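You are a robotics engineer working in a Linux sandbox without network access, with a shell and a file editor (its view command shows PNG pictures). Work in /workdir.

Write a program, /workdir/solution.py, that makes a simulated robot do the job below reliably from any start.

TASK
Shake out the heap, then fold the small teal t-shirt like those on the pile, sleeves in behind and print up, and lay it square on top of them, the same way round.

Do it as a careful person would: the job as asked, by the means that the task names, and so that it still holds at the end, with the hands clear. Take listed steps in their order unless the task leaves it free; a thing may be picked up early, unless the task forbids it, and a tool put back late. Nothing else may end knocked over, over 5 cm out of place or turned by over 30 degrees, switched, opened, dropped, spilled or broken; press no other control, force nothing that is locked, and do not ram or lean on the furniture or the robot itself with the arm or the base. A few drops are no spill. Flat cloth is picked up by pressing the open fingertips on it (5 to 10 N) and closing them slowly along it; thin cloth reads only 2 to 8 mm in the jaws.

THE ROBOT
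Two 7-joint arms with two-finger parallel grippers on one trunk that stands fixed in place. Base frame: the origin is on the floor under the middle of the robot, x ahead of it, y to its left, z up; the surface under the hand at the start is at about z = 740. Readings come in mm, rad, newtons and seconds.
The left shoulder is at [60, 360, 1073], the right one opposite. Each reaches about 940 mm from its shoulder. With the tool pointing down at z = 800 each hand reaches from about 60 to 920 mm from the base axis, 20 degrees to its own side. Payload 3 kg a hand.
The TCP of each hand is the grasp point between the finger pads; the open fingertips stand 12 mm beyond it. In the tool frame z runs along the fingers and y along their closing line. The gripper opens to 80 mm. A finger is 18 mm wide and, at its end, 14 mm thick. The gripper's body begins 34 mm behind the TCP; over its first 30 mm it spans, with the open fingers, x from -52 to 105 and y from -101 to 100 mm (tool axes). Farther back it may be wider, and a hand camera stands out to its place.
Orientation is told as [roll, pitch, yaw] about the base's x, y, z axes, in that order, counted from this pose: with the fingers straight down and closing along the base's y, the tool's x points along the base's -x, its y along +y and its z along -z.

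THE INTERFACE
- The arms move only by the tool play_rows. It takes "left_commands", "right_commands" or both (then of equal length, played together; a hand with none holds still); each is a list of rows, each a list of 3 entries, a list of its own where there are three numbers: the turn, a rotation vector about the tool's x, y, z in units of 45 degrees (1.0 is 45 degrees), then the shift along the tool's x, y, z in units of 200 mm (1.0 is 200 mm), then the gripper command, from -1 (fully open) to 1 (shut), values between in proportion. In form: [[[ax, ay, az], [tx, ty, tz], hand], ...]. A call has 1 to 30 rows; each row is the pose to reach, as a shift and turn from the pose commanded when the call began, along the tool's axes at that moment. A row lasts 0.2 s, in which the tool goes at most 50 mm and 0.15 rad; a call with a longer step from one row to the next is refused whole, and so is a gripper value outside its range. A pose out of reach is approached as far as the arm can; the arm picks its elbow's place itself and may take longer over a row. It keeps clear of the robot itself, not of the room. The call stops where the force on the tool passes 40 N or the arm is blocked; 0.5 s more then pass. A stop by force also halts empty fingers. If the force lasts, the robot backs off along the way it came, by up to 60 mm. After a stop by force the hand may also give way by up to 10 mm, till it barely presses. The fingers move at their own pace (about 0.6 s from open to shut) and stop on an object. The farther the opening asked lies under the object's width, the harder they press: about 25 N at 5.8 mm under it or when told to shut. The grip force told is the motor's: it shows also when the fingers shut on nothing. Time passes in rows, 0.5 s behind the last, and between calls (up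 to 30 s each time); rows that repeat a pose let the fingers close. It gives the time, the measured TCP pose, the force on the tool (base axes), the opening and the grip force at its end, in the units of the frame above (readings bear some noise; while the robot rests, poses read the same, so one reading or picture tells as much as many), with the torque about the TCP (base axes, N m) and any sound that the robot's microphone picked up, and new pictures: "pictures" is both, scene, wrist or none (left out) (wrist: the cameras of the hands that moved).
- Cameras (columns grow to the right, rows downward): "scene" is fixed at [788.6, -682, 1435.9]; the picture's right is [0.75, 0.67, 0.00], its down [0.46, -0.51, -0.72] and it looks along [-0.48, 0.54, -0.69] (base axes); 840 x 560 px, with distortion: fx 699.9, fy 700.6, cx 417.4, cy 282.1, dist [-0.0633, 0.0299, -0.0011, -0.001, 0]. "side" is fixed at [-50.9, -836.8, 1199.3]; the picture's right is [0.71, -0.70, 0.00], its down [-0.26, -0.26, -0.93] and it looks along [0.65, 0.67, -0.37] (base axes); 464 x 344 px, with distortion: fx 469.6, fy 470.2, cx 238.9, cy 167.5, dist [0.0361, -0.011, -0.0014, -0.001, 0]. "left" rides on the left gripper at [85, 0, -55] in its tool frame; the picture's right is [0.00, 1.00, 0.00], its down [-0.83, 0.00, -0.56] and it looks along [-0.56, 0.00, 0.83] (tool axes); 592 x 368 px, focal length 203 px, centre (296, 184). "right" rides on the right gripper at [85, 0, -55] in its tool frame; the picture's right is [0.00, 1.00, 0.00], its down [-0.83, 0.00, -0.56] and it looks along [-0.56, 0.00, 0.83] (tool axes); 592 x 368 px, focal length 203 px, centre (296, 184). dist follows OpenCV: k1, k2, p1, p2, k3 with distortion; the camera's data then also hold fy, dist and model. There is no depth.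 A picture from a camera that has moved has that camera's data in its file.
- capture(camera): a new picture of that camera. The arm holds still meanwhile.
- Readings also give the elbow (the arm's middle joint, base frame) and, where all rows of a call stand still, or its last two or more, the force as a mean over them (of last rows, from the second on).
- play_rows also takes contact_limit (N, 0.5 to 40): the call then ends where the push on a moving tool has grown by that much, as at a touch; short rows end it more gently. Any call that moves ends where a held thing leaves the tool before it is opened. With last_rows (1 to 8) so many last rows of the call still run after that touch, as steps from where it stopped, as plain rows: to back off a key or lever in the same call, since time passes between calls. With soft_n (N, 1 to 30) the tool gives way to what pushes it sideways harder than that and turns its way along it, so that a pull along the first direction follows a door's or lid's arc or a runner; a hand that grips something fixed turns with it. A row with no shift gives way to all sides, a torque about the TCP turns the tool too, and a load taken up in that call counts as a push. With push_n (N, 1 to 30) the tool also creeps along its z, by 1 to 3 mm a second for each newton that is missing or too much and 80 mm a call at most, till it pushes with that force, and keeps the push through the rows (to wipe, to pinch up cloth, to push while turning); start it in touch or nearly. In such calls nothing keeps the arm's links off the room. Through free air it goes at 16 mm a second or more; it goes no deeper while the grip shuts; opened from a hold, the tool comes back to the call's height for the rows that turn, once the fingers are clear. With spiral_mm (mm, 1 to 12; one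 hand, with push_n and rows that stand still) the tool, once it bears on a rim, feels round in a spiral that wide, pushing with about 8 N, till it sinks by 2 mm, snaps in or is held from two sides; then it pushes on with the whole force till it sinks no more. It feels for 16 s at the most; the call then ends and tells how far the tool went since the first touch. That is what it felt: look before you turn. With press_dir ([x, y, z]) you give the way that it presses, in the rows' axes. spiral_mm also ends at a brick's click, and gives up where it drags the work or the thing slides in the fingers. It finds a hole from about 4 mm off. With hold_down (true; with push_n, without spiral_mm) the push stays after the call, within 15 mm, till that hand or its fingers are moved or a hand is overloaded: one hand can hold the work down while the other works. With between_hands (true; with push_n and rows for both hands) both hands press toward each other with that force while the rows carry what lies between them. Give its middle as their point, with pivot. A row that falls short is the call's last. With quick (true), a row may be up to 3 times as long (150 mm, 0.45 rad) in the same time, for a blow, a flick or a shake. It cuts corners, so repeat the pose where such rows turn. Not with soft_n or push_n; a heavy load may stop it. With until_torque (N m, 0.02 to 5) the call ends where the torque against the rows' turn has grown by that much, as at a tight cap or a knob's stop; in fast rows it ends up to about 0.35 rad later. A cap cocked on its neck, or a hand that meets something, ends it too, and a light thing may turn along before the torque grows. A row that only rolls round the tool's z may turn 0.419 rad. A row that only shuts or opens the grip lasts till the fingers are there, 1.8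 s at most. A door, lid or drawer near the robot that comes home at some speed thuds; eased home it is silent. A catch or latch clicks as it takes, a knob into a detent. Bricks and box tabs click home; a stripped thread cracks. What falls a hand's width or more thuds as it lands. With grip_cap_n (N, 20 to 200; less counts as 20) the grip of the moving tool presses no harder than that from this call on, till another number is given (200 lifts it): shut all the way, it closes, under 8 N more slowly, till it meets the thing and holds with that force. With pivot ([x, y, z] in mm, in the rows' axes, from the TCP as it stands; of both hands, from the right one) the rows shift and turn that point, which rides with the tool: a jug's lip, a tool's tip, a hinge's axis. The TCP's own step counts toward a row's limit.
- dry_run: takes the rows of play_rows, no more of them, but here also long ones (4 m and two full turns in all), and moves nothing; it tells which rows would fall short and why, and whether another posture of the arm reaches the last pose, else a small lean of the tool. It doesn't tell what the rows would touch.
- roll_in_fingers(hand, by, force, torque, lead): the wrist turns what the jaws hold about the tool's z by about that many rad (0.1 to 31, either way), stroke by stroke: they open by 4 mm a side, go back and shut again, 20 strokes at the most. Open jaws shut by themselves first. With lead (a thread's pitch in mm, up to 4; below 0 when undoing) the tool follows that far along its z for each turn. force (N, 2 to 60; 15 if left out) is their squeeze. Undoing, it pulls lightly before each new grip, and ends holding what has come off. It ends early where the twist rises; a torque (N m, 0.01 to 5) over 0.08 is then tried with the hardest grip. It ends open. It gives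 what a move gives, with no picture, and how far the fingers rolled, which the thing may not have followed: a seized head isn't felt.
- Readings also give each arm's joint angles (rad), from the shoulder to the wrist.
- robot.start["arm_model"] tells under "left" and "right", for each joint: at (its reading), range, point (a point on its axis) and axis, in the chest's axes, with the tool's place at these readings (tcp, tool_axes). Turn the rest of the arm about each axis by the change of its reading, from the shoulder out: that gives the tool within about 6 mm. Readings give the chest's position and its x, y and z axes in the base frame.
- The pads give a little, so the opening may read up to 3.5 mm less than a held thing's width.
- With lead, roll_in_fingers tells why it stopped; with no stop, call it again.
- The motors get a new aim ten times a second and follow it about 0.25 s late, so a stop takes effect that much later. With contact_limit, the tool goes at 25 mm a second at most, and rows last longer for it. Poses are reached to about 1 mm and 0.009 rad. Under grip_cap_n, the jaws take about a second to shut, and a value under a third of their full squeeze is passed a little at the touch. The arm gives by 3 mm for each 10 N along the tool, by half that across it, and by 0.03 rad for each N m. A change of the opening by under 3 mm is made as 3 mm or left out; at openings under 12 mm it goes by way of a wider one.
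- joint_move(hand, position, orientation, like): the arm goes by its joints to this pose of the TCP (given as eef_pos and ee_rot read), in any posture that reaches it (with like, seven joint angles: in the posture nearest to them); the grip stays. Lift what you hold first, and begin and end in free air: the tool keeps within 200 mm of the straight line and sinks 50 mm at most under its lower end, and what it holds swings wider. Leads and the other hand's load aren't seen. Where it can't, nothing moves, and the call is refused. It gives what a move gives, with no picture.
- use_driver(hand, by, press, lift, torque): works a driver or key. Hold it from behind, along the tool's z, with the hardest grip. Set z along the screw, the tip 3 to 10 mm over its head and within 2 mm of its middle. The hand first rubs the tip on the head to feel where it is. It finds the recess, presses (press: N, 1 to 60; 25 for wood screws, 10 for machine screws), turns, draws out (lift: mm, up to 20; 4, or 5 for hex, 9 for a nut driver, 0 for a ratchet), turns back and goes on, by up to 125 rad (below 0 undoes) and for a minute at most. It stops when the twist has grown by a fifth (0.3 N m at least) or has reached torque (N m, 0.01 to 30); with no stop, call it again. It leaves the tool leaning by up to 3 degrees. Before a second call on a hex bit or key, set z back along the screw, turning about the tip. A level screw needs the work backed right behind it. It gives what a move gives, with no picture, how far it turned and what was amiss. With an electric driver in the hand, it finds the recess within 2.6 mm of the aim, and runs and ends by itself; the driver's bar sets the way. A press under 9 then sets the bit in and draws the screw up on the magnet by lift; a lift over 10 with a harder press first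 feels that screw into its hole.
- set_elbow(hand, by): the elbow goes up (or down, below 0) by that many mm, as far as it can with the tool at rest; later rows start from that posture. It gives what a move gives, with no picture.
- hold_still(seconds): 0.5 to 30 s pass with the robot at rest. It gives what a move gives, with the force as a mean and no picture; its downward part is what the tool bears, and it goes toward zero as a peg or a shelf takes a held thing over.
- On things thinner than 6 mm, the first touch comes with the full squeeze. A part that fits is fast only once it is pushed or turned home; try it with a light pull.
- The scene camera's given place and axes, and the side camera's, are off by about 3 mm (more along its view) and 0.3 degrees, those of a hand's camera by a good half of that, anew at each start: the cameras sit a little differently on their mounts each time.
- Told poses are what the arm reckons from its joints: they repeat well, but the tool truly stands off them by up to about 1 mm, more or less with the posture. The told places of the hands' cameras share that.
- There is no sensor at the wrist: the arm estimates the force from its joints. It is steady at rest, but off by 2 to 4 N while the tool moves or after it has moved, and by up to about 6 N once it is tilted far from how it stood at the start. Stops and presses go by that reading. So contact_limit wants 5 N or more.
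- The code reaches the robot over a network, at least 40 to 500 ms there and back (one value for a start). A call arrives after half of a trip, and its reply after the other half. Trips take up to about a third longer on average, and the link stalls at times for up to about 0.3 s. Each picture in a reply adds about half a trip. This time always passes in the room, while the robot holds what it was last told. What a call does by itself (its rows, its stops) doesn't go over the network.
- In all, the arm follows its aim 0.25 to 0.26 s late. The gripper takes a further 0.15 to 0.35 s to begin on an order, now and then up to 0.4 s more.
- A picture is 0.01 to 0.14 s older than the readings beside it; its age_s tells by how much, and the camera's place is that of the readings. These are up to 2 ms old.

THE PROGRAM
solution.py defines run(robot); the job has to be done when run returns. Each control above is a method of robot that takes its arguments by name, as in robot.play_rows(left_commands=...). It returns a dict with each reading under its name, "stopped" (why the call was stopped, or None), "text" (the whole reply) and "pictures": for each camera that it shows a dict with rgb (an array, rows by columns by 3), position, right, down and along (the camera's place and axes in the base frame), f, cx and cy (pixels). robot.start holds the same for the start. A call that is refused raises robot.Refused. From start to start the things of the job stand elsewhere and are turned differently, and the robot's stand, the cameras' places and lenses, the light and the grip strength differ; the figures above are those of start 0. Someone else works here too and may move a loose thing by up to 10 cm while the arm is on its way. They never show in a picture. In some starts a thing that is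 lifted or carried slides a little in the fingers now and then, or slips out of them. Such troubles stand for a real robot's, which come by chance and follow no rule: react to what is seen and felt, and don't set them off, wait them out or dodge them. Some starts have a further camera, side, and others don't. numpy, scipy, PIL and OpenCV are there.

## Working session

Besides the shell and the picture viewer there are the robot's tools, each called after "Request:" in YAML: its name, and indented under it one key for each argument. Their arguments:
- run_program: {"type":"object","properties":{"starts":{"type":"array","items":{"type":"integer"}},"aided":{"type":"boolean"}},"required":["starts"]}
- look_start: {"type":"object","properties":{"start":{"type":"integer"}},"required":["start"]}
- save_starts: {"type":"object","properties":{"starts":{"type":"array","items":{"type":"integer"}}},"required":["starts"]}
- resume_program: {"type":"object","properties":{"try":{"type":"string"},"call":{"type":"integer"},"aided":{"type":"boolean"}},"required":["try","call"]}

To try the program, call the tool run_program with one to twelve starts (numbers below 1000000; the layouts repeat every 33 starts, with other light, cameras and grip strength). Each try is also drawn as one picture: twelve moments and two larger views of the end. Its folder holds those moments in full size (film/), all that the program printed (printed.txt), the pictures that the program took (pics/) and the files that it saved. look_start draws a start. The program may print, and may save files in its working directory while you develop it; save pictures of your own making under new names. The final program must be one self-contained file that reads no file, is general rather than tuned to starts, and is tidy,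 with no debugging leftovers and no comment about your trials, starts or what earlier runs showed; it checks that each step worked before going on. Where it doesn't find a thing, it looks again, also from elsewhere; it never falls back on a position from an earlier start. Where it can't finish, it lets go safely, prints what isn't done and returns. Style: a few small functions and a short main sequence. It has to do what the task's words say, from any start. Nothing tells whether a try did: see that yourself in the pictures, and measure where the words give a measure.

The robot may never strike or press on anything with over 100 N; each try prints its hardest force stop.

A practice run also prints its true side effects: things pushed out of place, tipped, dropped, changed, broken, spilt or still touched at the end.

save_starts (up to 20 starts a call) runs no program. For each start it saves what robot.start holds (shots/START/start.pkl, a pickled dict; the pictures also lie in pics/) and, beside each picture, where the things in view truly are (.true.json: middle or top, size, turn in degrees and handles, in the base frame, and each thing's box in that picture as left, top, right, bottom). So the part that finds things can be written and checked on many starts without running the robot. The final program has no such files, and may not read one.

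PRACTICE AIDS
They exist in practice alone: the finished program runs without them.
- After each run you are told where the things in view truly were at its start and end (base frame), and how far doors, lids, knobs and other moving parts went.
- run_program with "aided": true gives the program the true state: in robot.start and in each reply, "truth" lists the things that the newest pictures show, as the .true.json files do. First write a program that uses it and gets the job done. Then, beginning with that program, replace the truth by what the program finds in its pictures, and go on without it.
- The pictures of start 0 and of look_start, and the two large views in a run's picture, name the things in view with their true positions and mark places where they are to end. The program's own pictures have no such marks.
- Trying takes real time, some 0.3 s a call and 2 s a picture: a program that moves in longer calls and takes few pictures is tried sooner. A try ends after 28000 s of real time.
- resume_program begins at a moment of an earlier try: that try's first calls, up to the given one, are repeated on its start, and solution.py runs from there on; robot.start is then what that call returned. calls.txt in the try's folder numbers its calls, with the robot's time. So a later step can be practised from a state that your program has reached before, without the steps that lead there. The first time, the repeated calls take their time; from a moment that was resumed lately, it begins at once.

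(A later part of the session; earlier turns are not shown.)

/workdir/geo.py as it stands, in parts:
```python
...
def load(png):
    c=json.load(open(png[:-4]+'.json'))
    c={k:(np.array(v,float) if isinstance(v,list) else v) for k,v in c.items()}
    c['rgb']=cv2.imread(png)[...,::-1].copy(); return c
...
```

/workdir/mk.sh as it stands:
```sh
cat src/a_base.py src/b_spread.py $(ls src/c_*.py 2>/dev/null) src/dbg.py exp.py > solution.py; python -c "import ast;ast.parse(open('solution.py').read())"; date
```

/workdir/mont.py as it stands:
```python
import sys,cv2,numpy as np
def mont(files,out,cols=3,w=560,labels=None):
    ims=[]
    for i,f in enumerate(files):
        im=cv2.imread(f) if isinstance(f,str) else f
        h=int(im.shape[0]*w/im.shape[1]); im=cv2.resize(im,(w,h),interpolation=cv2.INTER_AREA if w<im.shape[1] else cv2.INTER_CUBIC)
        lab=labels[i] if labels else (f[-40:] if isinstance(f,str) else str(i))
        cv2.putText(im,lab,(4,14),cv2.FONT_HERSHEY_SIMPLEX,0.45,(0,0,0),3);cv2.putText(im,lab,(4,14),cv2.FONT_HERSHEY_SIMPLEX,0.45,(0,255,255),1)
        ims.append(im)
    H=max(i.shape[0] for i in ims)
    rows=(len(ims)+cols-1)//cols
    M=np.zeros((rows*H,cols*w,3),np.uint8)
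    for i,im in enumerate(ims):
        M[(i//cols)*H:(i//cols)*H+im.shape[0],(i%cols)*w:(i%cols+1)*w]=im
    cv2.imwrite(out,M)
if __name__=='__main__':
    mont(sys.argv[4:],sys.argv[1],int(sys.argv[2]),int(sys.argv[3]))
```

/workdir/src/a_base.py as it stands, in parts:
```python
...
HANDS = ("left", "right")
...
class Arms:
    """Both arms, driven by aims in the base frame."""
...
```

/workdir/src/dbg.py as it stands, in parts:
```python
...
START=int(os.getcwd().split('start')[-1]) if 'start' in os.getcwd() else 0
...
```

Request:
run_program:
  starts: [117,129,130,131,132,133,134,135,136,137,138,139]
  aided: true

```text
start 117: the program ran to its end; ended at 136 s after 60 calls; force stops 0; side effects: eid tee is still touched; picture: runs/072_start117/film.png
truly, at the start (base frame, mm): small teal t-shirt middle [693.0, -97.0, 774.0], its own corners (two of the hem, then the upper outer ends) [[789.0, -63.0, 743.0], [696.0, -62.0, 741.0], [622.0, -27.0, 744.0], [729.0, -192.0, 741.0]], the middle of its top edge [599.0, -140.0, 751.0], 23% lying open; folded teal t-shirt middle [819.0, -377.0, 774.0], turned -105.0 degrees
truly, at the end (base frame, mm): small teal t-shirt middle [724.0, 45.0, 747.0], its own corners (two of the hem, then the upper outer ends) [[535.0, 28.0, 767.0], [532.0, 74.0, 763.0], [819.0, 7.0, 759.0], [811.0, 77.0, 763.0]], the middle of its top edge [899.0, 46.0, 742.0], 52% lying open; gift tray middle [1172.0, 215.0, 755.0], turned -90.0 degrees; cream basket middle [1182.0, -95.0, 785.0], turned -90.0 degrees; folded teal t-shirt middle [823.0, -374.0, 754.0], turned -107.0 degrees; shirt board middle [825.0, -375.0, 742.0], turned -106.0 degrees; folded teal t-shirt middle [819.0, -377.0, 774.0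], turned -105.0 degrees
[4] z856 front 523.0 lane 44.0
grip 2.9 2.5; span 431 [2.9, 2.5]
[29] z762 lay 1.0 0.0 [608.  33.]
grip 2.7 2.5; hem 70 287 274
[42] z759 lay 1.0 1.0 [534.  49.]
side left left [283. 215.] [ 22. 136.]
grip 5.2 2.3; [53] z765    widths [74 78 79 81 83 85 84]
side right right [ 283. -213.] [  24. -138.]
grip 2.3 2.3;   [60] right hand out of reach, approached as far as the arm can row 2 (row 2: the arm would meet the other arm; short by 11.0 mm and 0.07 rad)
FAIL Setback('a hand did not get where it should') ['fold_sides', 'fold_side', 'let_go', 'move'] call 60

start 129: the program ran to its end; ended at 72 s after 36 calls; force stops 0; side effects: none; picture: runs/072_start129/film.png
truly, at the start (base frame, mm): small teal t-shirt middle [491.0, -365.0, 774.0], its own corners (two of the hem, then the upper outer ends) [[584.0, -323.0, 743.0], [491.0, -329.0, 741.0], [414.0, -301.0, 744.0], [535.0, -456.0, 741.0]], the middle of its top edge [401.0, -416.0, 751.0], 23% lying open; folded teal t-shirt middle [527.0, -679.0, 774.0], turned -107.0 degrees; folded teal t-shirt middle [530.0, -676.0, 754.0], turned -110.0 degrees; shirt board middle [533.0, -677.0, 742.0], turned -109.0 degrees
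truly, at the end (base frame, mm): small teal t-shirt middle [471.0, -21.0, 743.0], its own corners (two of the hem, then the upper outer ends) [[280.0, -170.0, 744.0], [279.0, 120.0, 743.0], [569.0, 197.0, 748.0], [558.0, -240.0, 744.0]], the middle of its top edge [647.0, -20.0, 742.0], 99% lying open
[3] z856 front 232.0 lane -27.0
grip 2.5 3.2; span 428 [2.5, 3.2]
[27] z768 lay 1.0 0.0 [378. -34.]
grip 2.5 2.2; hem 97 293 278
  [36] STOP stopped in row 8 (left hand): the arm was blocked (arm near the robot's body); the commanded pose is now the m
FAIL Setback("stopped in row 8 (left hand): the arm was blocked (arm near the robot's body); the commanded pose is now the measured one") ['spread_out', 'draw_out_by_hem', 'let_go', 'move'] call 36

start 130: the program ran to its end; ended at 237 s after 106 calls; force stops 0; side effects: none; picture: runs/072_start130/film.png
truly, at the start (base frame, mm): small teal t-shirt middle [564.0, -188.0, 774.0], its own corners (two of the hem, then the upper outer ends) [[664.0, -169.0, 743.0], [573.0, -154.0, 741.0], [504.0, -108.0, 744.0], [586.0, -287.0, 741.0]], the middle of its top edge [465.0, -217.0, 751.0], 23% lying open; folded teal t-shirt middle [521.0, -471.0, 774.0], turned -109.0 degrees; folded teal t-shirt middle [524.0, -468.0, 754.0], turned -111.0 degrees; shirt board middle [527.0, -469.0, 742.0], turned -110.0 degrees; flowered tea towel middle [854.0, -541.0, 760.0], its own corners [[974.0, -544.0, 741.0], [892.0, -488.0, 741.0], [738.0, -588.0, 741.0], [823.0, -487.0, 769.0]], 17% lying open
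truly, at the end (base frame, mm): small teal t-shirt middle [508.0, -462.0, 796.0], its own corners (two of the hem, then the upper outer ends) [[633.0, -469.0, 792.0], [584.0, -553.0, 795.0], [531.0, -423.0, 799.0], [485.0, -502.0, 794.0]], the middle of its top edge [586.0, -497.0, 795.0], 27% lying open; folded teal t-shirt middle [521.0, -471.0, 774.0], turned -109.0 degrees; folded teal t-shirt middle [524.0, -468.0, 754.0], turned -111.0 degrees; shirt board middle [527.0, -469.0, 742.0], turned -110.0 degrees; flowered tea towel middle [854.0, -541.0, 760.0], its own corners [[974.0, -544.0, 741.0], [892.0, -488.0, 741.0], [738.0, -588.0, 741.0], [823.0, -487.0, 769.0]], 17% lying open
[3] z856 front 282.0 lane 0.0
grip 3.2 3.0; span 428 [3.2, 3.0]
[27] z766 lay 1.0 0.0 [441. -14.]
grip 2.6 2.5; hem 124 277 269
[40] z760 lay 0.99 1.0 [310.   2.]
side left right [283. 216.] [ 32. 137.]
grip 2.6 2.5; [51] z767    widths [78 80 81 83 86 86 87]
side right left [ 283. -214.] [  19. -137.]
grip 2.6 3.2; [62] z770    widths [86 89 88 87 85 85 83]
strip 83 386
grip 2.9 3.9; [74] z781 packet 87 203 0.89
pile [ 521. -466.] -112 1822 [-56.   3.]
grip 9.6; [106] z816 end [-99. -84.] [102.  88.] 1811 [-63.  15.]

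start 131: the program ran to its end; ended at 177 s after 72 calls; force stops 1, the hardest at 40 N; side effects: eid tee is still touched; picture: runs/072_start131/film.png
truly, at the start (base frame, mm): small teal t-shirt middle [604.0, -57.0, 774.0], its own corners (two of the hem, then the upper outer ends) [[703.0, -34.0, 743.0], [611.0, -22.0, 741.0], [541.0, 21.0, 744.0], [629.0, -155.0, 741.0]], the middle of its top edge [506.0, -90.0, 751.0], 23% lying open; folded teal t-shirt middle [629.0, -376.0, 774.0], turned -125.0 degrees; folded teal t-shirt middle [630.0, -372.0, 754.0], turned -128.0 degrees; shirt board middle [636.0, -376.0, 742.0], turned -126.0 degrees
truly, at the end (base frame, mm): small teal t-shirt middle [633.0, 47.0, 756.0], its own corners (two of the hem, then the upper outer ends) [[748.0, 30.0, 773.0], [645.0, -11.0, 783.0], [644.0, 23.0, 755.0], [645.0, 99.0, 751.0]], the middle of its top edge [726.0, 74.0, 742.0], 26% lying open; gift tray middle [972.0, 215.0, 755.0], turned -90.0 degrees; cream basket middle [982.0, -95.0, 785.0], turned -90.0 degrees; wooden greeting tag middle [874.0, 465.0, 769.0], turned -90.0 degrees; folded teal t-shirt middle [630.0, -372.0, 754.0], turned -128.0 degrees; shirt board middle [636.0, -376.0, 742.0], turned -126.0 degrees; folded teal t-shirt middle [629.0, -376.0, 774.0], turned -125.0 degrees; posy block middle [962.0, 465.0, 766.0], turned -90.0 degrees; posy board middle [972.0, 465.0, 756.0], turned -90.0 degrees
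[3] z856 front 334.0 lane 57.0
grip 2.8 2.5; span 428 [2.8, 2.5]
[27] z766 lay 1.0 0.0 [490.  48.]
grip 2.5 2.5; hem 121 282 267
[40] z757 lay 1.0 1.0 [367.  61.]
side left left [283. 216.] [ 18. 135.]
grip 3.4 0.0; grip 2.5; [54] z768    widths [81 83 83 82 82 81 80]
side right left [ 283. -216.] [  24. -138.]
grip 2.8 2.8; [65] z768    widths [87 89 91 91 90 90 90]
strip 85 388
  [71] STOP stopped in row 1 (left hand): the force on the tool passed its limit at 40 N (the readings are from after the 
grip 4.8 3.1; FAIL Setback('the cloth slipped out of the left hand') ['fold_in_half', 'swing_over', 'check_hold'] call 72

start 132: the program ran to its end; ended at 178 s after 71 calls; force stops 0; side effects: eid tee is still touched; picture: runs/072_start132/film.png
truly, at the start (base frame, mm): small teal t-shirt middle [437.0, -487.0, 774.0], its own corners (two of the hem, then the upper outer ends) [[535.0, -458.0, 743.0], [443.0, -452.0, 741.0], [370.0, -413.0, 744.0], [468.0, -584.0, 741.0]], the middle of its top edge [341.0, -525.0, 751.0], 23% lying open; folded teal t-shirt middle [430.0, -768.0, 774.0], turned -86.0 degrees; folded teal t-shirt middle [436.0, -762.0, 754.0], turned -89.0 degrees; shirt board middle [435.0, -764.0, 742.0], turned -88.0 degrees
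truly, at the end (base frame, mm): small teal t-shirt middle [541.0, -122.0, 754.0], its own corners (two of the hem, then the upper outer ends) [[658.0, -178.0, 769.0], [636.0, -75.0, 746.0], [535.0, -153.0, 755.0], [552.0, -83.0, 749.0]], the middle of its top edge [626.0, -115.0, 742.0], 28% lying open; wooden greeting tag middle [774.0, 65.0, 769.0], turned -90.0 degrees; gift tray middle [872.0, -185.0, 755.0], turned -90.0 degrees; posy block middle [862.0, 65.0, 766.0], turned -90.0 degrees; posy board middle [872.0, 65.0, 756.0], turned -90.0 degrees; long-stemmed paper rose middle [957.0, 5.0, 799.0], turned -90.0 degrees; long-stemmed paper rose middle [957.0, 65.0, 799.0], turned -90.0 degrees; long-stemmed paper rose middle [957.0, 125.0, 799.0], turned -90.0 degrees; cream basket middle [882.0, -495.0, 785.0], turned -90.0 degrees
[4] z856 front 230.0 lane -122.0
grip 3.4 2.4; span 427 [3.4, 2.4]
[29] z768 lay 1.0 0.0 [ 380. -129.]
grip 2.7 2.4; hem 100 285 271
[42] z765 lay 1.0 1.0 [ 270. -114.]
side left right [283. 212.] [ 23. 136.]
grip 4.8 2.7; [53] z767    widths [74 79 81 82 82 83 84]
side right right [ 283. -214.] [  17. -135.]
grip 3.1 3.7; [64] z774    widths [76 83 88 89 90 91 92]
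strip 84 394
grip 2.0 3.1;   [71] STOP stopped in row 16 (left hand): the held thing left the tool; the commanded pose is now the measured one
FAIL Setback('the cloth slipped out of the left hand') ['fold_in_half', 'swing_over', 'check_hold'] call 71

start 133: the program ran to its end; ended at 117 s after 49 calls; force stops 0; side effects: none; picture: runs/072_start133/film.png
truly, at the start (base frame, mm): small teal t-shirt middle [639.0, -127.0, 774.0], its own corners (two of the hem, then the upper outer ends) [[740.0, -111.0, 743.0], [649.0, -93.0, 741.0], [582.0, -45.0, 744.0], [658.0, -227.0, 741.0]], the middle of its top edge [540.0, -153.0, 751.0], 23% lying open; folded teal t-shirt middle [667.0, -420.0, 774.0], turned -77.0 degrees; folded teal t-shirt middle [671.0, -410.0, 754.0], turned -79.0 degrees; shirt board middle [671.0, -415.0, 742.0], turned -78.0 degrees
truly, at the end (base frame, mm): small teal t-shirt middle [684.0, -12.0, 745.0], its own corners (two of the hem, then the upper outer ends) [[489.0, -131.0, 746.0], [491.0, 38.0, 761.0], [775.0, -11.0, 768.0], [765.0, -200.0, 745.0]], the middle of its top edge [860.0, 18.0, 742.0], 73% lying open; folded teal t-shirt middle [671.0, -410.0, 754.0], turned -79.0 degrees; folded teal t-shirt middle [667.0, -420.0, 774.0], turned -77.0 degrees; shirt board middle [671.0, -415.0, 742.0], turned -78.0 degrees
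[3] z856 front 477.0 lane 5.0
grip 3.3 3.1; span 427 [3.3, 3.0]
[27] z764 lay 1.0 0.0 [608.  -6.]
grip 2.7 2.5; hem 111 281 273
[40] z760 lay 1.0 1.0 [490.   7.]
side left left [283. 216.] [ 27. 133.]
grip 2.6 2.5; FAIL Setback('the right hand cannot go where it should: it found no way there; nothing moved') ['fold_sides', 'fold_side', 'look_at_shirt', 'look_down', 'travel'] call 48

start 134: the program ran to its end; ended at 231 s after 106 calls; force stops 0; side effects: none; picture: runs/072_start134/film.png
truly, at the start (base frame, mm): small teal t-shirt middle [627.0, -49.0, 774.0], its own corners (two of the hem, then the upper outer ends) [[723.0, -16.0, 743.0], [631.0, -14.0, 741.0], [557.0, 23.0, 744.0], [661.0, -145.0, 741.0]], the middle of its top edge [532.0, -90.0, 751.0], 23% lying open; folded teal t-shirt middle [575.0, -331.0, 774.0], turned -109.0 degrees; folded teal t-shirt middle [579.0, -328.0, 754.0], turned -111.0 degrees; shirt board middle [581.0, -329.0, 742.0], turned -110.0 degrees
truly, at the end (base frame, mm): small teal t-shirt middle [564.0, -333.0, 795.0], its own corners (two of the hem, then the upper outer ends) [[677.0, -312.0, 811.0], [654.0, -422.0, 794.0], [565.0, -304.0, 793.0], [552.0, -361.0, 798.0]], the middle of its top edge [647.0, -377.0, 800.0], 29% lying open; folded teal t-shirt middle [576.0, -331.0, 774.0], turned -109.0 degrees; folded teal t-shirt middle [579.0, -328.0, 754.0], turned -111.0 degrees; shirt board middle [582.0, -329.0, 742.0], turned -110.0 degrees; flowered tea towel middle [904.0, -441.0, 760.0], its own corners [[1024.0, -444.0, 741.0], [942.0, -388.0, 741.0], [788.0, -488.0, 741.0], [873.0, -387.0, 769.0]], 17% lying open
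[3] z856 front 330.0 lane 89.0
grip 2.8 2.8; span 430 [2.8, 2.8]
[27] z765 lay 1.0 0.0 [485.  75.]
grip 1.8 3.0; hem 120 288 267
[40] z756 lay 1.0 1.0 [361.  92.]
side left left [283. 211.] [ 14. 136.]
grip 2.4 2.4; [51] z768    widths [77 81 83 85 86 86 86]
side right left [ 283. -217.] [  25. -136.]
grip 2.0 2.4; [62] z769    widths [ 90  97 100 100  98  98  99]
strip 89 389
grip 4.0 2.2; [74] z777 packet 92 207 0.9
pile [ 576. -334.] -112 1642 [-56.   5.]
grip 8.8; [106] z815 end [ -96. -102.] [107.  84.] 1573 [-52.  -4.]

start 135: the program ran to its end; ended at 240 s after 108 calls; force stops 0; side effects: none; picture: runs/072_start135/film.png
truly, at the start (base frame, mm): small teal t-shirt middle [492.0, -82.0, 774.0], its own corners (two of the hem, then the upper outer ends) [[594.0, -73.0, 743.0], [504.0, -48.0, 741.0], [441.0, 4.0, 744.0], [503.0, -183.0, 741.0]], the middle of its top edge [391.0, -100.0, 751.0], 23% lying open; folded teal t-shirt middle [557.0, -368.0, 774.0], turned -72.0 degrees; folded teal t-shirt middle [560.0, -358.0, 754.0], turned -75.0 degrees; shirt board middle [560.0, -363.0, 742.0], turned -73.0 degrees; flowered tea towel middle [804.0, -440.0, 761.0], its own corners [[924.0, -444.0, 741.0], [842.0, -389.0, 741.0], [688.0, -489.0, 741.0], [772.0, -387.0, 768.0]], 17% lying open; wooden greeting tag middle [774.0, 465.0, 769.0], turned -90.0 degrees; gift tray middle [872.0, 215.0, 755.0], turned -90.0 degrees
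truly, at the end (base frame, mm): small teal t-shirt middle [548.0, -376.0, 796.0], its own corners (two of the hem, then the upper outer ends) [[640.0, -317.0, 793.0], [664.0, -394.0, 788.0], [537.0, -333.0, 802.0], [556.0, -408.0, 797.0]], the middle of its top edge [640.0, -357.0, 797.0], 27% lying open; folded teal t-shirt middle [557.0, -368.0, 774.0], turned -72.0 degrees; folded teal t-shirt middle [560.0, -358.0, 754.0], turned -75.0 degrees; shirt board middle [560.0, -363.0, 742.0], turned -73.0 degrees; flowered tea towel middle [804.0, -440.0, 761.0], its own corners [[924.0, -444.0, 741.0], [842.0, -389.0, 741.0], [688.0, -489.0, 741.0], [772.0, -387.0, 768.0]], 17% lying open
[4] z856 front 232.0 lane 54.0
grip 2.7 3.4; span 428 [2.7, 3.4]
[29] z766 lay 1.0 0.0 [379.  41.]
grip 2.7 2.4; hem 98 286 274
[42] z758 lay 1.0 1.0 [275.  62.]
side left left [283. 219.] [ 21. 137.]
grip 2.4 2.7; [53] z765    widths [79 83 86 86 87 86 85]
side right left [ 283. -214.] [  30. -141.]
grip 2.4 3.4; [64] z765    widths [92 94 97 98 98 97 98]
strip 89 392
grip 3.1 3.4; [76] z778 packet 91 209 0.92
pile [ 555. -370.] -75 1526 [-56.   6.]
grip 9.5; [108] z814 end [-96. -98.] [99. 84.] 1381 [-57.   1.]

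start 136: the program ran to its end; ended at 241 s after 107 calls; force stops 0; side effects: none; picture: runs/072_start136/film.png
truly, at the start (base frame, mm): small teal t-shirt middle [726.0, -239.0, 774.0], its own corners (two of the hem, then the upper outer ends) [[824.0, -214.0, 743.0], [732.0, -204.0, 741.0], [661.0, -163.0, 744.0], [753.0, -337.0, 741.0]], the middle of its top edge [628.0, -273.0, 751.0], 23% lying open; folded teal t-shirt middle [632.0, -471.0, 774.0], turned -98.0 degrees; folded teal t-shirt middle [637.0, -467.0, 754.0], turned -101.0 degrees; shirt board middle [638.0, -469.0, 742.0], turned -100.0 degrees
truly, at the end (base frame, mm): small teal t-shirt middle [624.0, -475.0, 796.0], its own corners (two of the hem, then the upper outer ends) [[733.0, -454.0, 796.0], [710.0, -545.0, 789.0], [631.0, -453.0, 794.0], [608.0, -516.0, 798.0]], the middle of its top edge [713.0, -504.0, 800.0], 28% lying open; folded teal t-shirt middle [633.0, -472.0, 774.0], turned -98.0 degrees; folded teal t-shirt middle [637.0, -468.0, 754.0], turned -101.0 degrees; shirt board middle [638.0, -469.0, 742.0], turned -100.0 degrees
[3] z856 front 475.0 lane 0.0
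grip 3.1 2.8; span 427 [3.1, 2.8]
[27] z766 lay 1.0 0.0 [607. -13.]
grip 2.8 2.4; hem 111 282 274
[40] z762 lay 1.0 1.0 [484.   9.]
side left left [283. 216.] [ 25. 136.]
grip 3.1 1.8; [51] z765    widths [85 87 88 88 87 86 84]
side right right [ 283. -213.] [  25. -138.]
grip 2.8 2.4; [62] z768    widths [81 87 89 89 89 86 87]
strip 87 386
grip 3.1 3.5; [75] z774 packet 92 205 0.88
pile [ 631. -472.] -102 1504 [-57.   5.]
grip 10.1; [107] z812 end [ -92. -100.] [102.  86.] 1412 [-50.   1.]

start 137: the program ran to its end; ended at 247 s after 106 calls; force stops 0; side effects: none; picture: runs/072_start137/film.png
truly, at the start (base frame, mm): small teal t-shirt middle [572.0, -291.0, 774.0], its own corners (two of the hem, then the upper outer ends) [[672.0, -272.0, 743.0], [581.0, -257.0, 741.0], [513.0, -211.0, 744.0], [593.0, -391.0, 741.0]], the middle of its top edge [473.0, -320.0, 751.0], 23% lying open; folded teal t-shirt middle [626.0, -581.0, 774.0], turned -99.0 degrees; folded teal t-shirt middle [631.0, -577.0, 754.0], turned -102.0 degrees; shirt board middle [631.0, -579.0, 742.0], turned -100.0 degrees
truly, at the end (base frame, mm): small teal t-shirt middle [618.0, -586.0, 796.0], its own corners (two of the hem, then the upper outer ends) [[733.0, -560.0, 793.0], [705.0, -656.0, 786.0], [613.0, -554.0, 799.0], [614.0, -628.0, 794.0]], the middle of its top edge [708.0, -614.0, 792.0], 27% lying open; folded teal t-shirt middle [626.0, -582.0, 774.0], turned -99.0 degrees; folded teal t-shirt middle [631.0, -578.0, 754.0], turned -102.0 degrees; shirt board middle [632.0, -579.0, 742.0], turned -100.0 degrees; flowered tea towel middle [904.0, -641.0, 760.0], its own corners [[1024.0, -644.0, 741.0], [943.0, -588.0, 741.0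], [788.0, -688.0, 741.0], [873.0, -587.0, 769.0]], 17% lying open
[3] z856 front 330.0 lane 0.0
grip 2.7 3.1; span 430 [2.7, 3.1]
[27] z762 lay 1.0 0.0 [481. -17.]
grip 1.9 2.2; hem 116 291 273
[40] z760 lay 1.0 1.0 [358.   8.]
side left left [283. 213.] [ 23. 137.]
grip 2.5 2.4; [51] z771    widths [70 76 78 80 80 80 81]
side right right [ 283. -217.] [  19. -138.]
grip 2.5 2.2; [62] z769    widths [90 94 96 96 96 95 94]
strip 85 390
grip 3.3 2.5; [74] z772 packet 89 206 0.91
pile [ 629. -582.] -102 1746 [-57.   5.]
grip 8.8; [106] z817 end [-94. -98.] [104.  81.] 1705 [-50.  -4.]

start 138: the program ran to its end; ended at 128 s after 51 calls; force stops 0; side effects: none; picture: runs/072_start138/film.png
truly, at the start (base frame, mm): small teal t-shirt middle [497.0, -69.0, 774.0], its own corners (two of the hem, then the upper outer ends) [[592.0, -32.0, 743.0], [500.0, -34.0, 741.0], [424.0, -1.0, 744.0], [536.0, -163.0, 741.0]], the middle of its top edge [405.0, -115.0, 751.0], 23% lying open; folded teal t-shirt middle [402.0, -331.0, 774.0], turned -76.0 degrees; folded teal t-shirt middle [406.0, -321.0, 754.0], turned -79.0 degrees; shirt board middle [406.0, -326.0, 742.0], turned -77.0 degrees; flowered tea towel middle [804.0, -441.0, 760.0], its own corners [[924.0, -444.0, 741.0], [842.0, -388.0, 741.0], [688.0, -488.0, 741.0], [773.0, -387.0, 769.0]], 17% lying open
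truly, at the end (base frame, mm): small teal t-shirt middle [464.0, 79.0, 745.0], its own corners (two of the hem, then the upper outer ends) [[264.0, -36.0, 748.0], [275.0, 129.0, 756.0], [554.0, 85.0, 757.0], [548.0, -115.0, 748.0]], the middle of its top edge [642.0, 105.0, 742.0], 75% lying open
[3] z856 front 229.0 lane 88.0
grip 2.2 3.4; span 430 [2.2, 3.4]
[27] z772 lay 1.0 0.0 [380.  69.]
grip 2.4 2.0; hem 101 275 267
[40] z756 lay 1.0 1.0 [269.  95.]
side left left [283. 217.] [ 27. 136.]
grip 2.0 2.2; [51] z777    widths [67 74 77 80 81 82 84]
FAIL Setback('the left side is not folded straight') ['fold_sides'] call 51

start 139: the program ran to its end; ended at 113 s after 53 calls; force stops 0; side effects: none; picture: runs/072_start139/film.png
truly, at the start (base frame, mm): small teal t-shirt middle [688.0, -91.0, 774.0], its own corners (two of the hem, then the upper outer ends) [[787.0, -65.0, 743.0], [695.0, -56.0, 741.0], [624.0, -15.0, 744.0], [716.0, -188.0, 745.0]], the middle of its top edge [591.0, -126.0, 751.0], 23% lying open; folded teal t-shirt middle [602.0, -294.0, 774.0], turned -84.0 degrees; folded teal t-shirt middle [608.0, -286.0, 754.0], turned -87.0 degrees; shirt board middle [607.0, -290.0, 742.0], turned -85.0 degrees
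truly, at the end (base frame, mm): small teal t-shirt middle [642.0, 102.0, 745.0], its own corners (two of the hem, then the upper outer ends) [[444.0, -15.0, 742.0], [461.0, 140.0, 766.0], [728.0, 105.0, 766.0], [732.0, -94.0, 749.0]], the middle of its top edge [818.0, 131.0, 742.0], 74% lying open
[4] z856 front 430.0 lane 122.0
grip 3.1 2.4; span 428 [3.1, 2.4]
[29] z765 lay 1.0 0.0 [589. 111.]
grip 2.4 2.4; hem 133 286 270
[42] z757 lay 1.0 1.0 [453. 119.]
side left left [283. 211.] [ 26. 134.]
grip 2.4 2.4; [53] z766    widths [61 73 79 83 85 87 89]
FAIL Setback('the left side is not folded straight') ['fold_sides'] call 53
```

```bash
cd /workdir && python mont.py tmp/a.png 6 320 $(for s in 138 139 117; do ls runs/072_start$s/d04*.jpg; done; for s in 131 132; do ls runs/072_start$s/d05*.jpg; done; ls runs/072_start137/d04*; for s in 130 134 135 136 137; do ls runs/072_start$s/d05*.jpg; done; ls runs/072_start134/d04*;  for s in 130 134 135 136 137; do ls runs/072_start$s/d06*.jpg; done; ls runs/072_start136/d07*; for s in 130 134 135 136 137; do ls runs/072_start$s/d08*.jpg; done)
```

```text
(no output)
```

View /workdir/tmp/a.png

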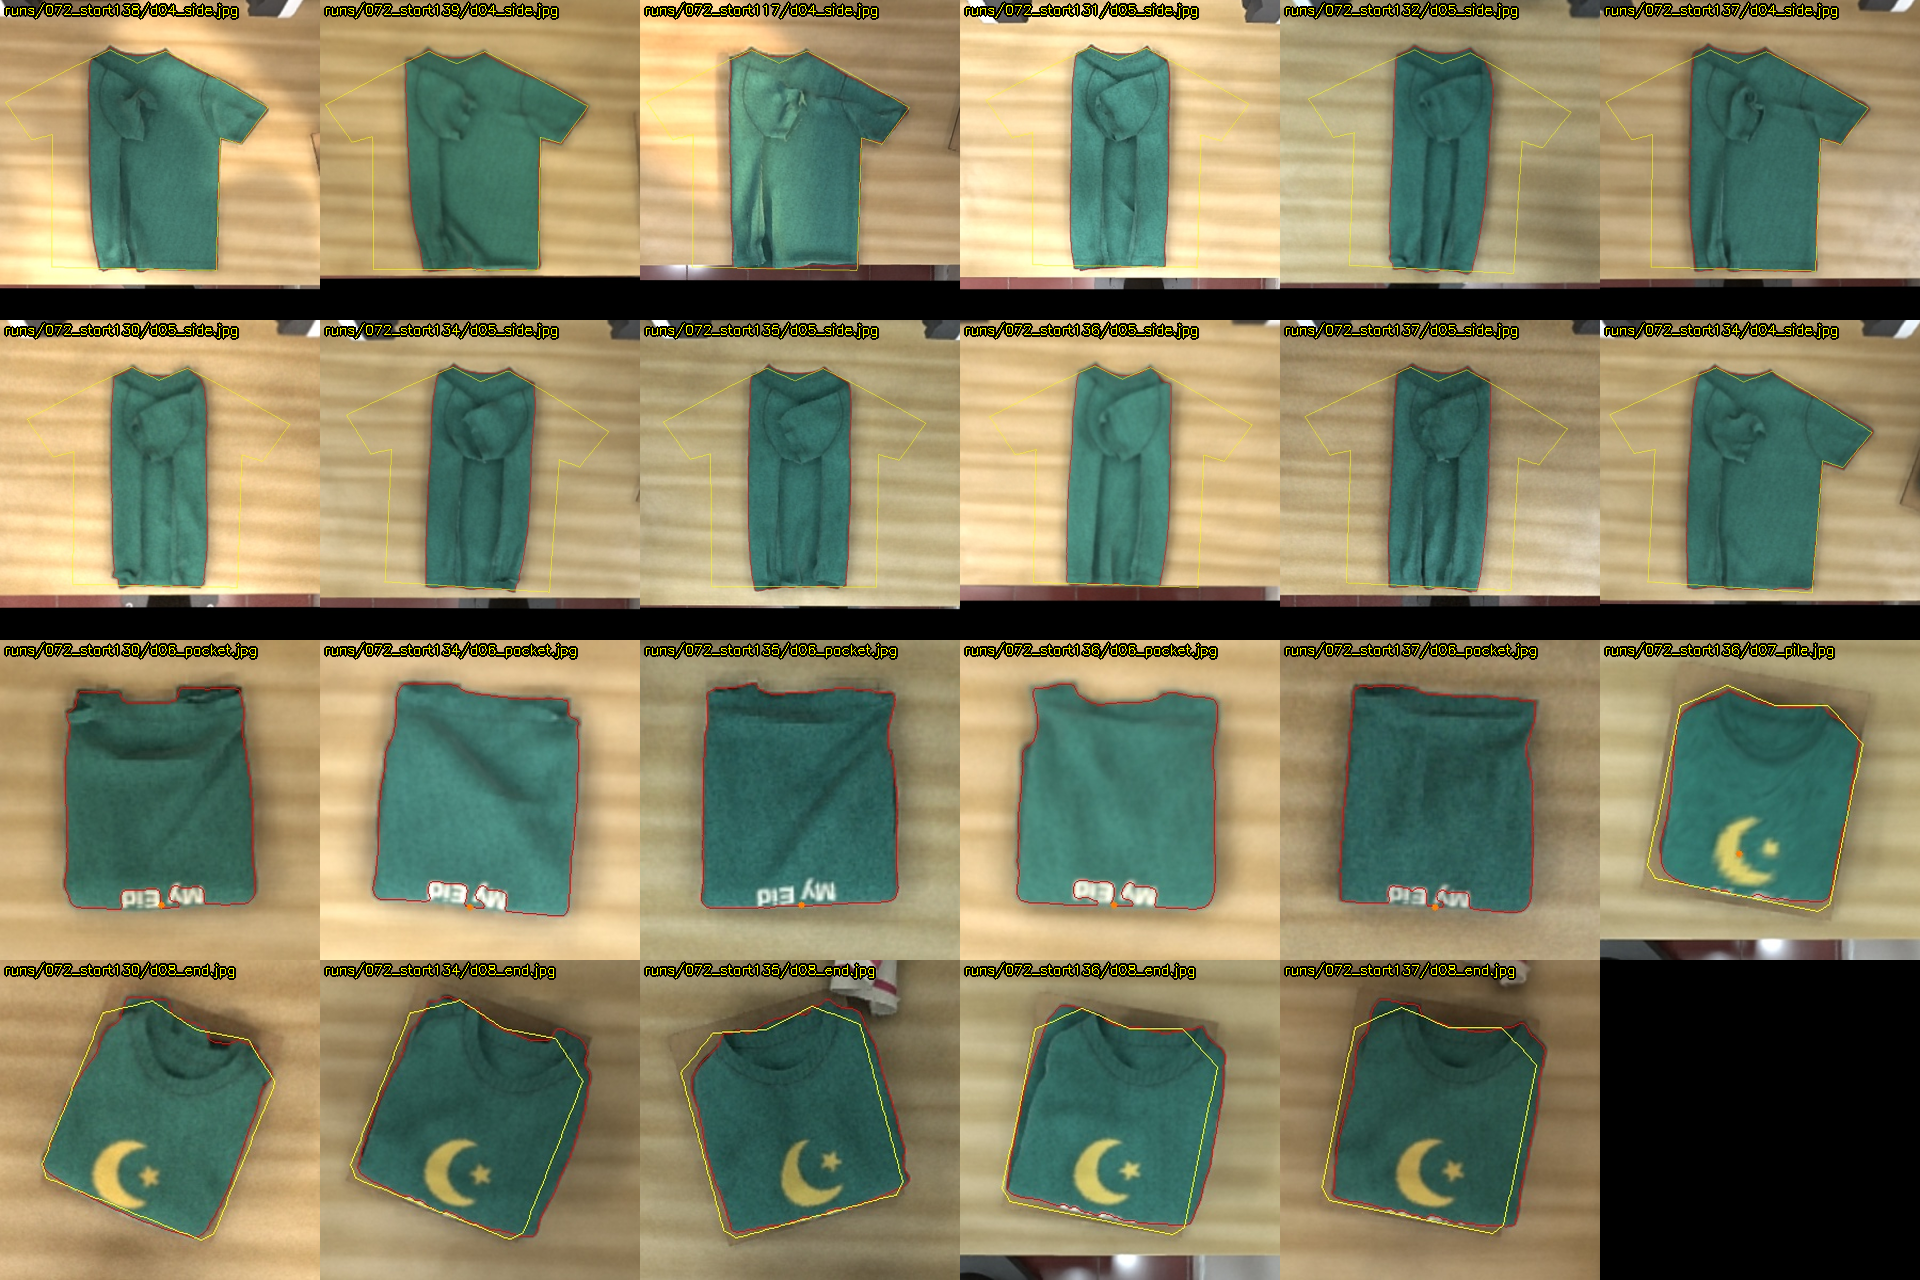

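```bash
cd /workdir && tail -4 runs/072_start133/calls.txt runs/072_start117/calls.txt; cat > exp.py <<'E'

@guarded
def run(robot):
    arms = Arms(robot)
    r=robot.start
    for h in HANDS: print(h,np.round(r[h+'_eef_pos']),np.round(r[h+'_ee_rot'],2),np.round(r[h+'_joint angles'],2),np.round(r[h+'_elbow']))
    if START==133: print([np.round(j['range'],2) for j in r['arm_model']['right']['joints']] if 'arm_model' in r else r.keys())
E
sh mk.sh; python - <<'E'
import pickle,glob
s=pickle.load(open(glob.glob('/workdir/shots/*/start.pkl')[0],'rb'))
m=s['arm_model']['right']; print(m.keys() if isinstance(m,dict) else type(m)); print(str(m)[:900])
E
```

```text
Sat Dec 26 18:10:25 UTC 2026
dict_keys(['at', 'range', 'point', 'axis', 'slides', 'tcp', 'tool_axes'])
{'at': [0.17767, -0.39148, 0.12601, 2.44276, 0.05393, 1.08856, 0.26913], 'range': [[-2.86234, 2.86234], [-1.72788, 1.72788], [-2.86234, 2.86234], [0.10472, 3.03687], [-2.86234, 2.86234], [-0.57596, 3.12414], [-3.64774, 2.07694]], 'point': [[60.0, -360.0, 0.0], [60.0, -360.0, 0.0], [-58.7, -381.3, 292.1], [13.9, -357.7, 323.3], [377.5, -252.8, 218.1], [377.5, -252.8, 218.1], [462.3, -229.4, 111.1]], 'axis': [[0.0, 0.0, 1.0], [-0.1768, 0.9843, 0.0], [-0.3756, -0.0675, 0.9243], [-0.2897, 0.9559, -0.048], [0.8539, 0.2355, -0.4641], [-0.266, 0.964, -0.0001], [-0.0003, -0.0002, -1.0]], 'slides': [False, False, False, False, False, False, False], 'tcp': [462.3, -229.5, 11.1], 'tool_axes': [[-1.0, -0.0001, 0.0003], [-0.0001, 1.0, -0.0002], [-0.0003, -0.0002, -1.0]]}tail: option used in invalid context -- 4
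```

Request:
resume_program:
  try: "072_start133"
  call: 48

```text
start 133: the program ran to its end; ended at 117 s after 0 calls; force stops 0; side effects: none; picture: runs/073_start133/film.png
truly, at the start (base frame, mm): small teal t-shirt middle [639.0, -127.0, 774.0], its own corners (two of the hem, then the upper outer ends) [[740.0, -111.0, 743.0], [649.0, -93.0, 741.0], [582.0, -45.0, 744.0], [658.0, -227.0, 741.0]], the middle of its top edge [540.0, -153.0, 751.0], 23% lying open; folded teal t-shirt middle [667.0, -420.0, 774.0], turned -77.0 degrees; folded teal t-shirt middle [671.0, -410.0, 754.0], turned -79.0 degrees; shirt board middle [671.0, -415.0, 742.0], turned -78.0 degrees
truly, at the end (base frame, mm): small teal t-shirt middle [684.0, -12.0, 745.0], its own corners (two of the hem, then the upper outer ends) [[489.0, -131.0, 746.0], [491.0, 38.0, 761.0], [775.0, -11.0, 768.0], [765.0, -200.0, 745.0]], the middle of its top edge [860.0, 18.0, 742.0], 73% lying open; folded teal t-shirt middle [671.0, -410.0, 754.0], turned -79.0 degrees; folded teal t-shirt middle [667.0, -420.0, 774.0], turned -77.0 degrees; shirt board middle [671.0, -415.0, 742.0], turned -78.0 degrees
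left [ 400.  435. 1030.] [ 0.  0. -0.] [-0.21 -0.58 -0.01  2.74 -0.    0.98 -0.21] [ -43.  339. 1382.]
right [517. -51. 848.] [ 0.45 -0.35  0.  ] [ 0.32  0.47  0.01  2.32 -1.22 -0.34  1.53] [ 265. -290. 1317.]
FAIL KeyError('joints') [] call 0
```

Request:
resume_program:
  try: "072_start117"
  call: 60

```text
start 117: the program ran to its end; ended at 136 s after 0 calls; force stops 0; side effects: eid tee is still touched; picture: runs/074_start117/film.png
truly, at the start (base frame, mm): small teal t-shirt middle [693.0, -97.0, 774.0], its own corners (two of the hem, then the upper outer ends) [[789.0, -63.0, 743.0], [696.0, -62.0, 741.0], [622.0, -27.0, 744.0], [729.0, -192.0, 741.0]], the middle of its top edge [599.0, -140.0, 751.0], 23% lying open; folded teal t-shirt middle [819.0, -377.0, 774.0], turned -105.0 degrees
truly, at the end (base frame, mm): small teal t-shirt middle [724.0, 45.0, 747.0], its own corners (two of the hem, then the upper outer ends) [[535.0, 28.0, 767.0], [532.0, 74.0, 763.0], [819.0, 7.0, 759.0], [811.0, 77.0, 763.0]], the middle of its top edge [899.0, 46.0, 742.0], 52% lying open; gift tray middle [1172.0, 215.0, 755.0], turned -90.0 degrees; cream basket middle [1182.0, -95.0, 785.0], turned -90.0 degrees; folded teal t-shirt middle [823.0, -374.0, 754.0], turned -107.0 degrees; shirt board middle [825.0, -375.0, 742.0], turned -106.0 degrees; folded teal t-shirt middle [819.0, -377.0, 774.0], turned -105.0 degrees
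left [549.  22. 767.] [-0.45 -0.35 -0.02] [ 0.53  0.76 -0.16  2.1  -1.06 -0.44  1.46] [ 306.  232. 1246.]
right [802.  64. 780.] [-0.05  0.52  3.02] [ 0.28  1.4   0.6   0.81 -1.2   0.76 -1.96] [ 358. -227. 1061.]
```

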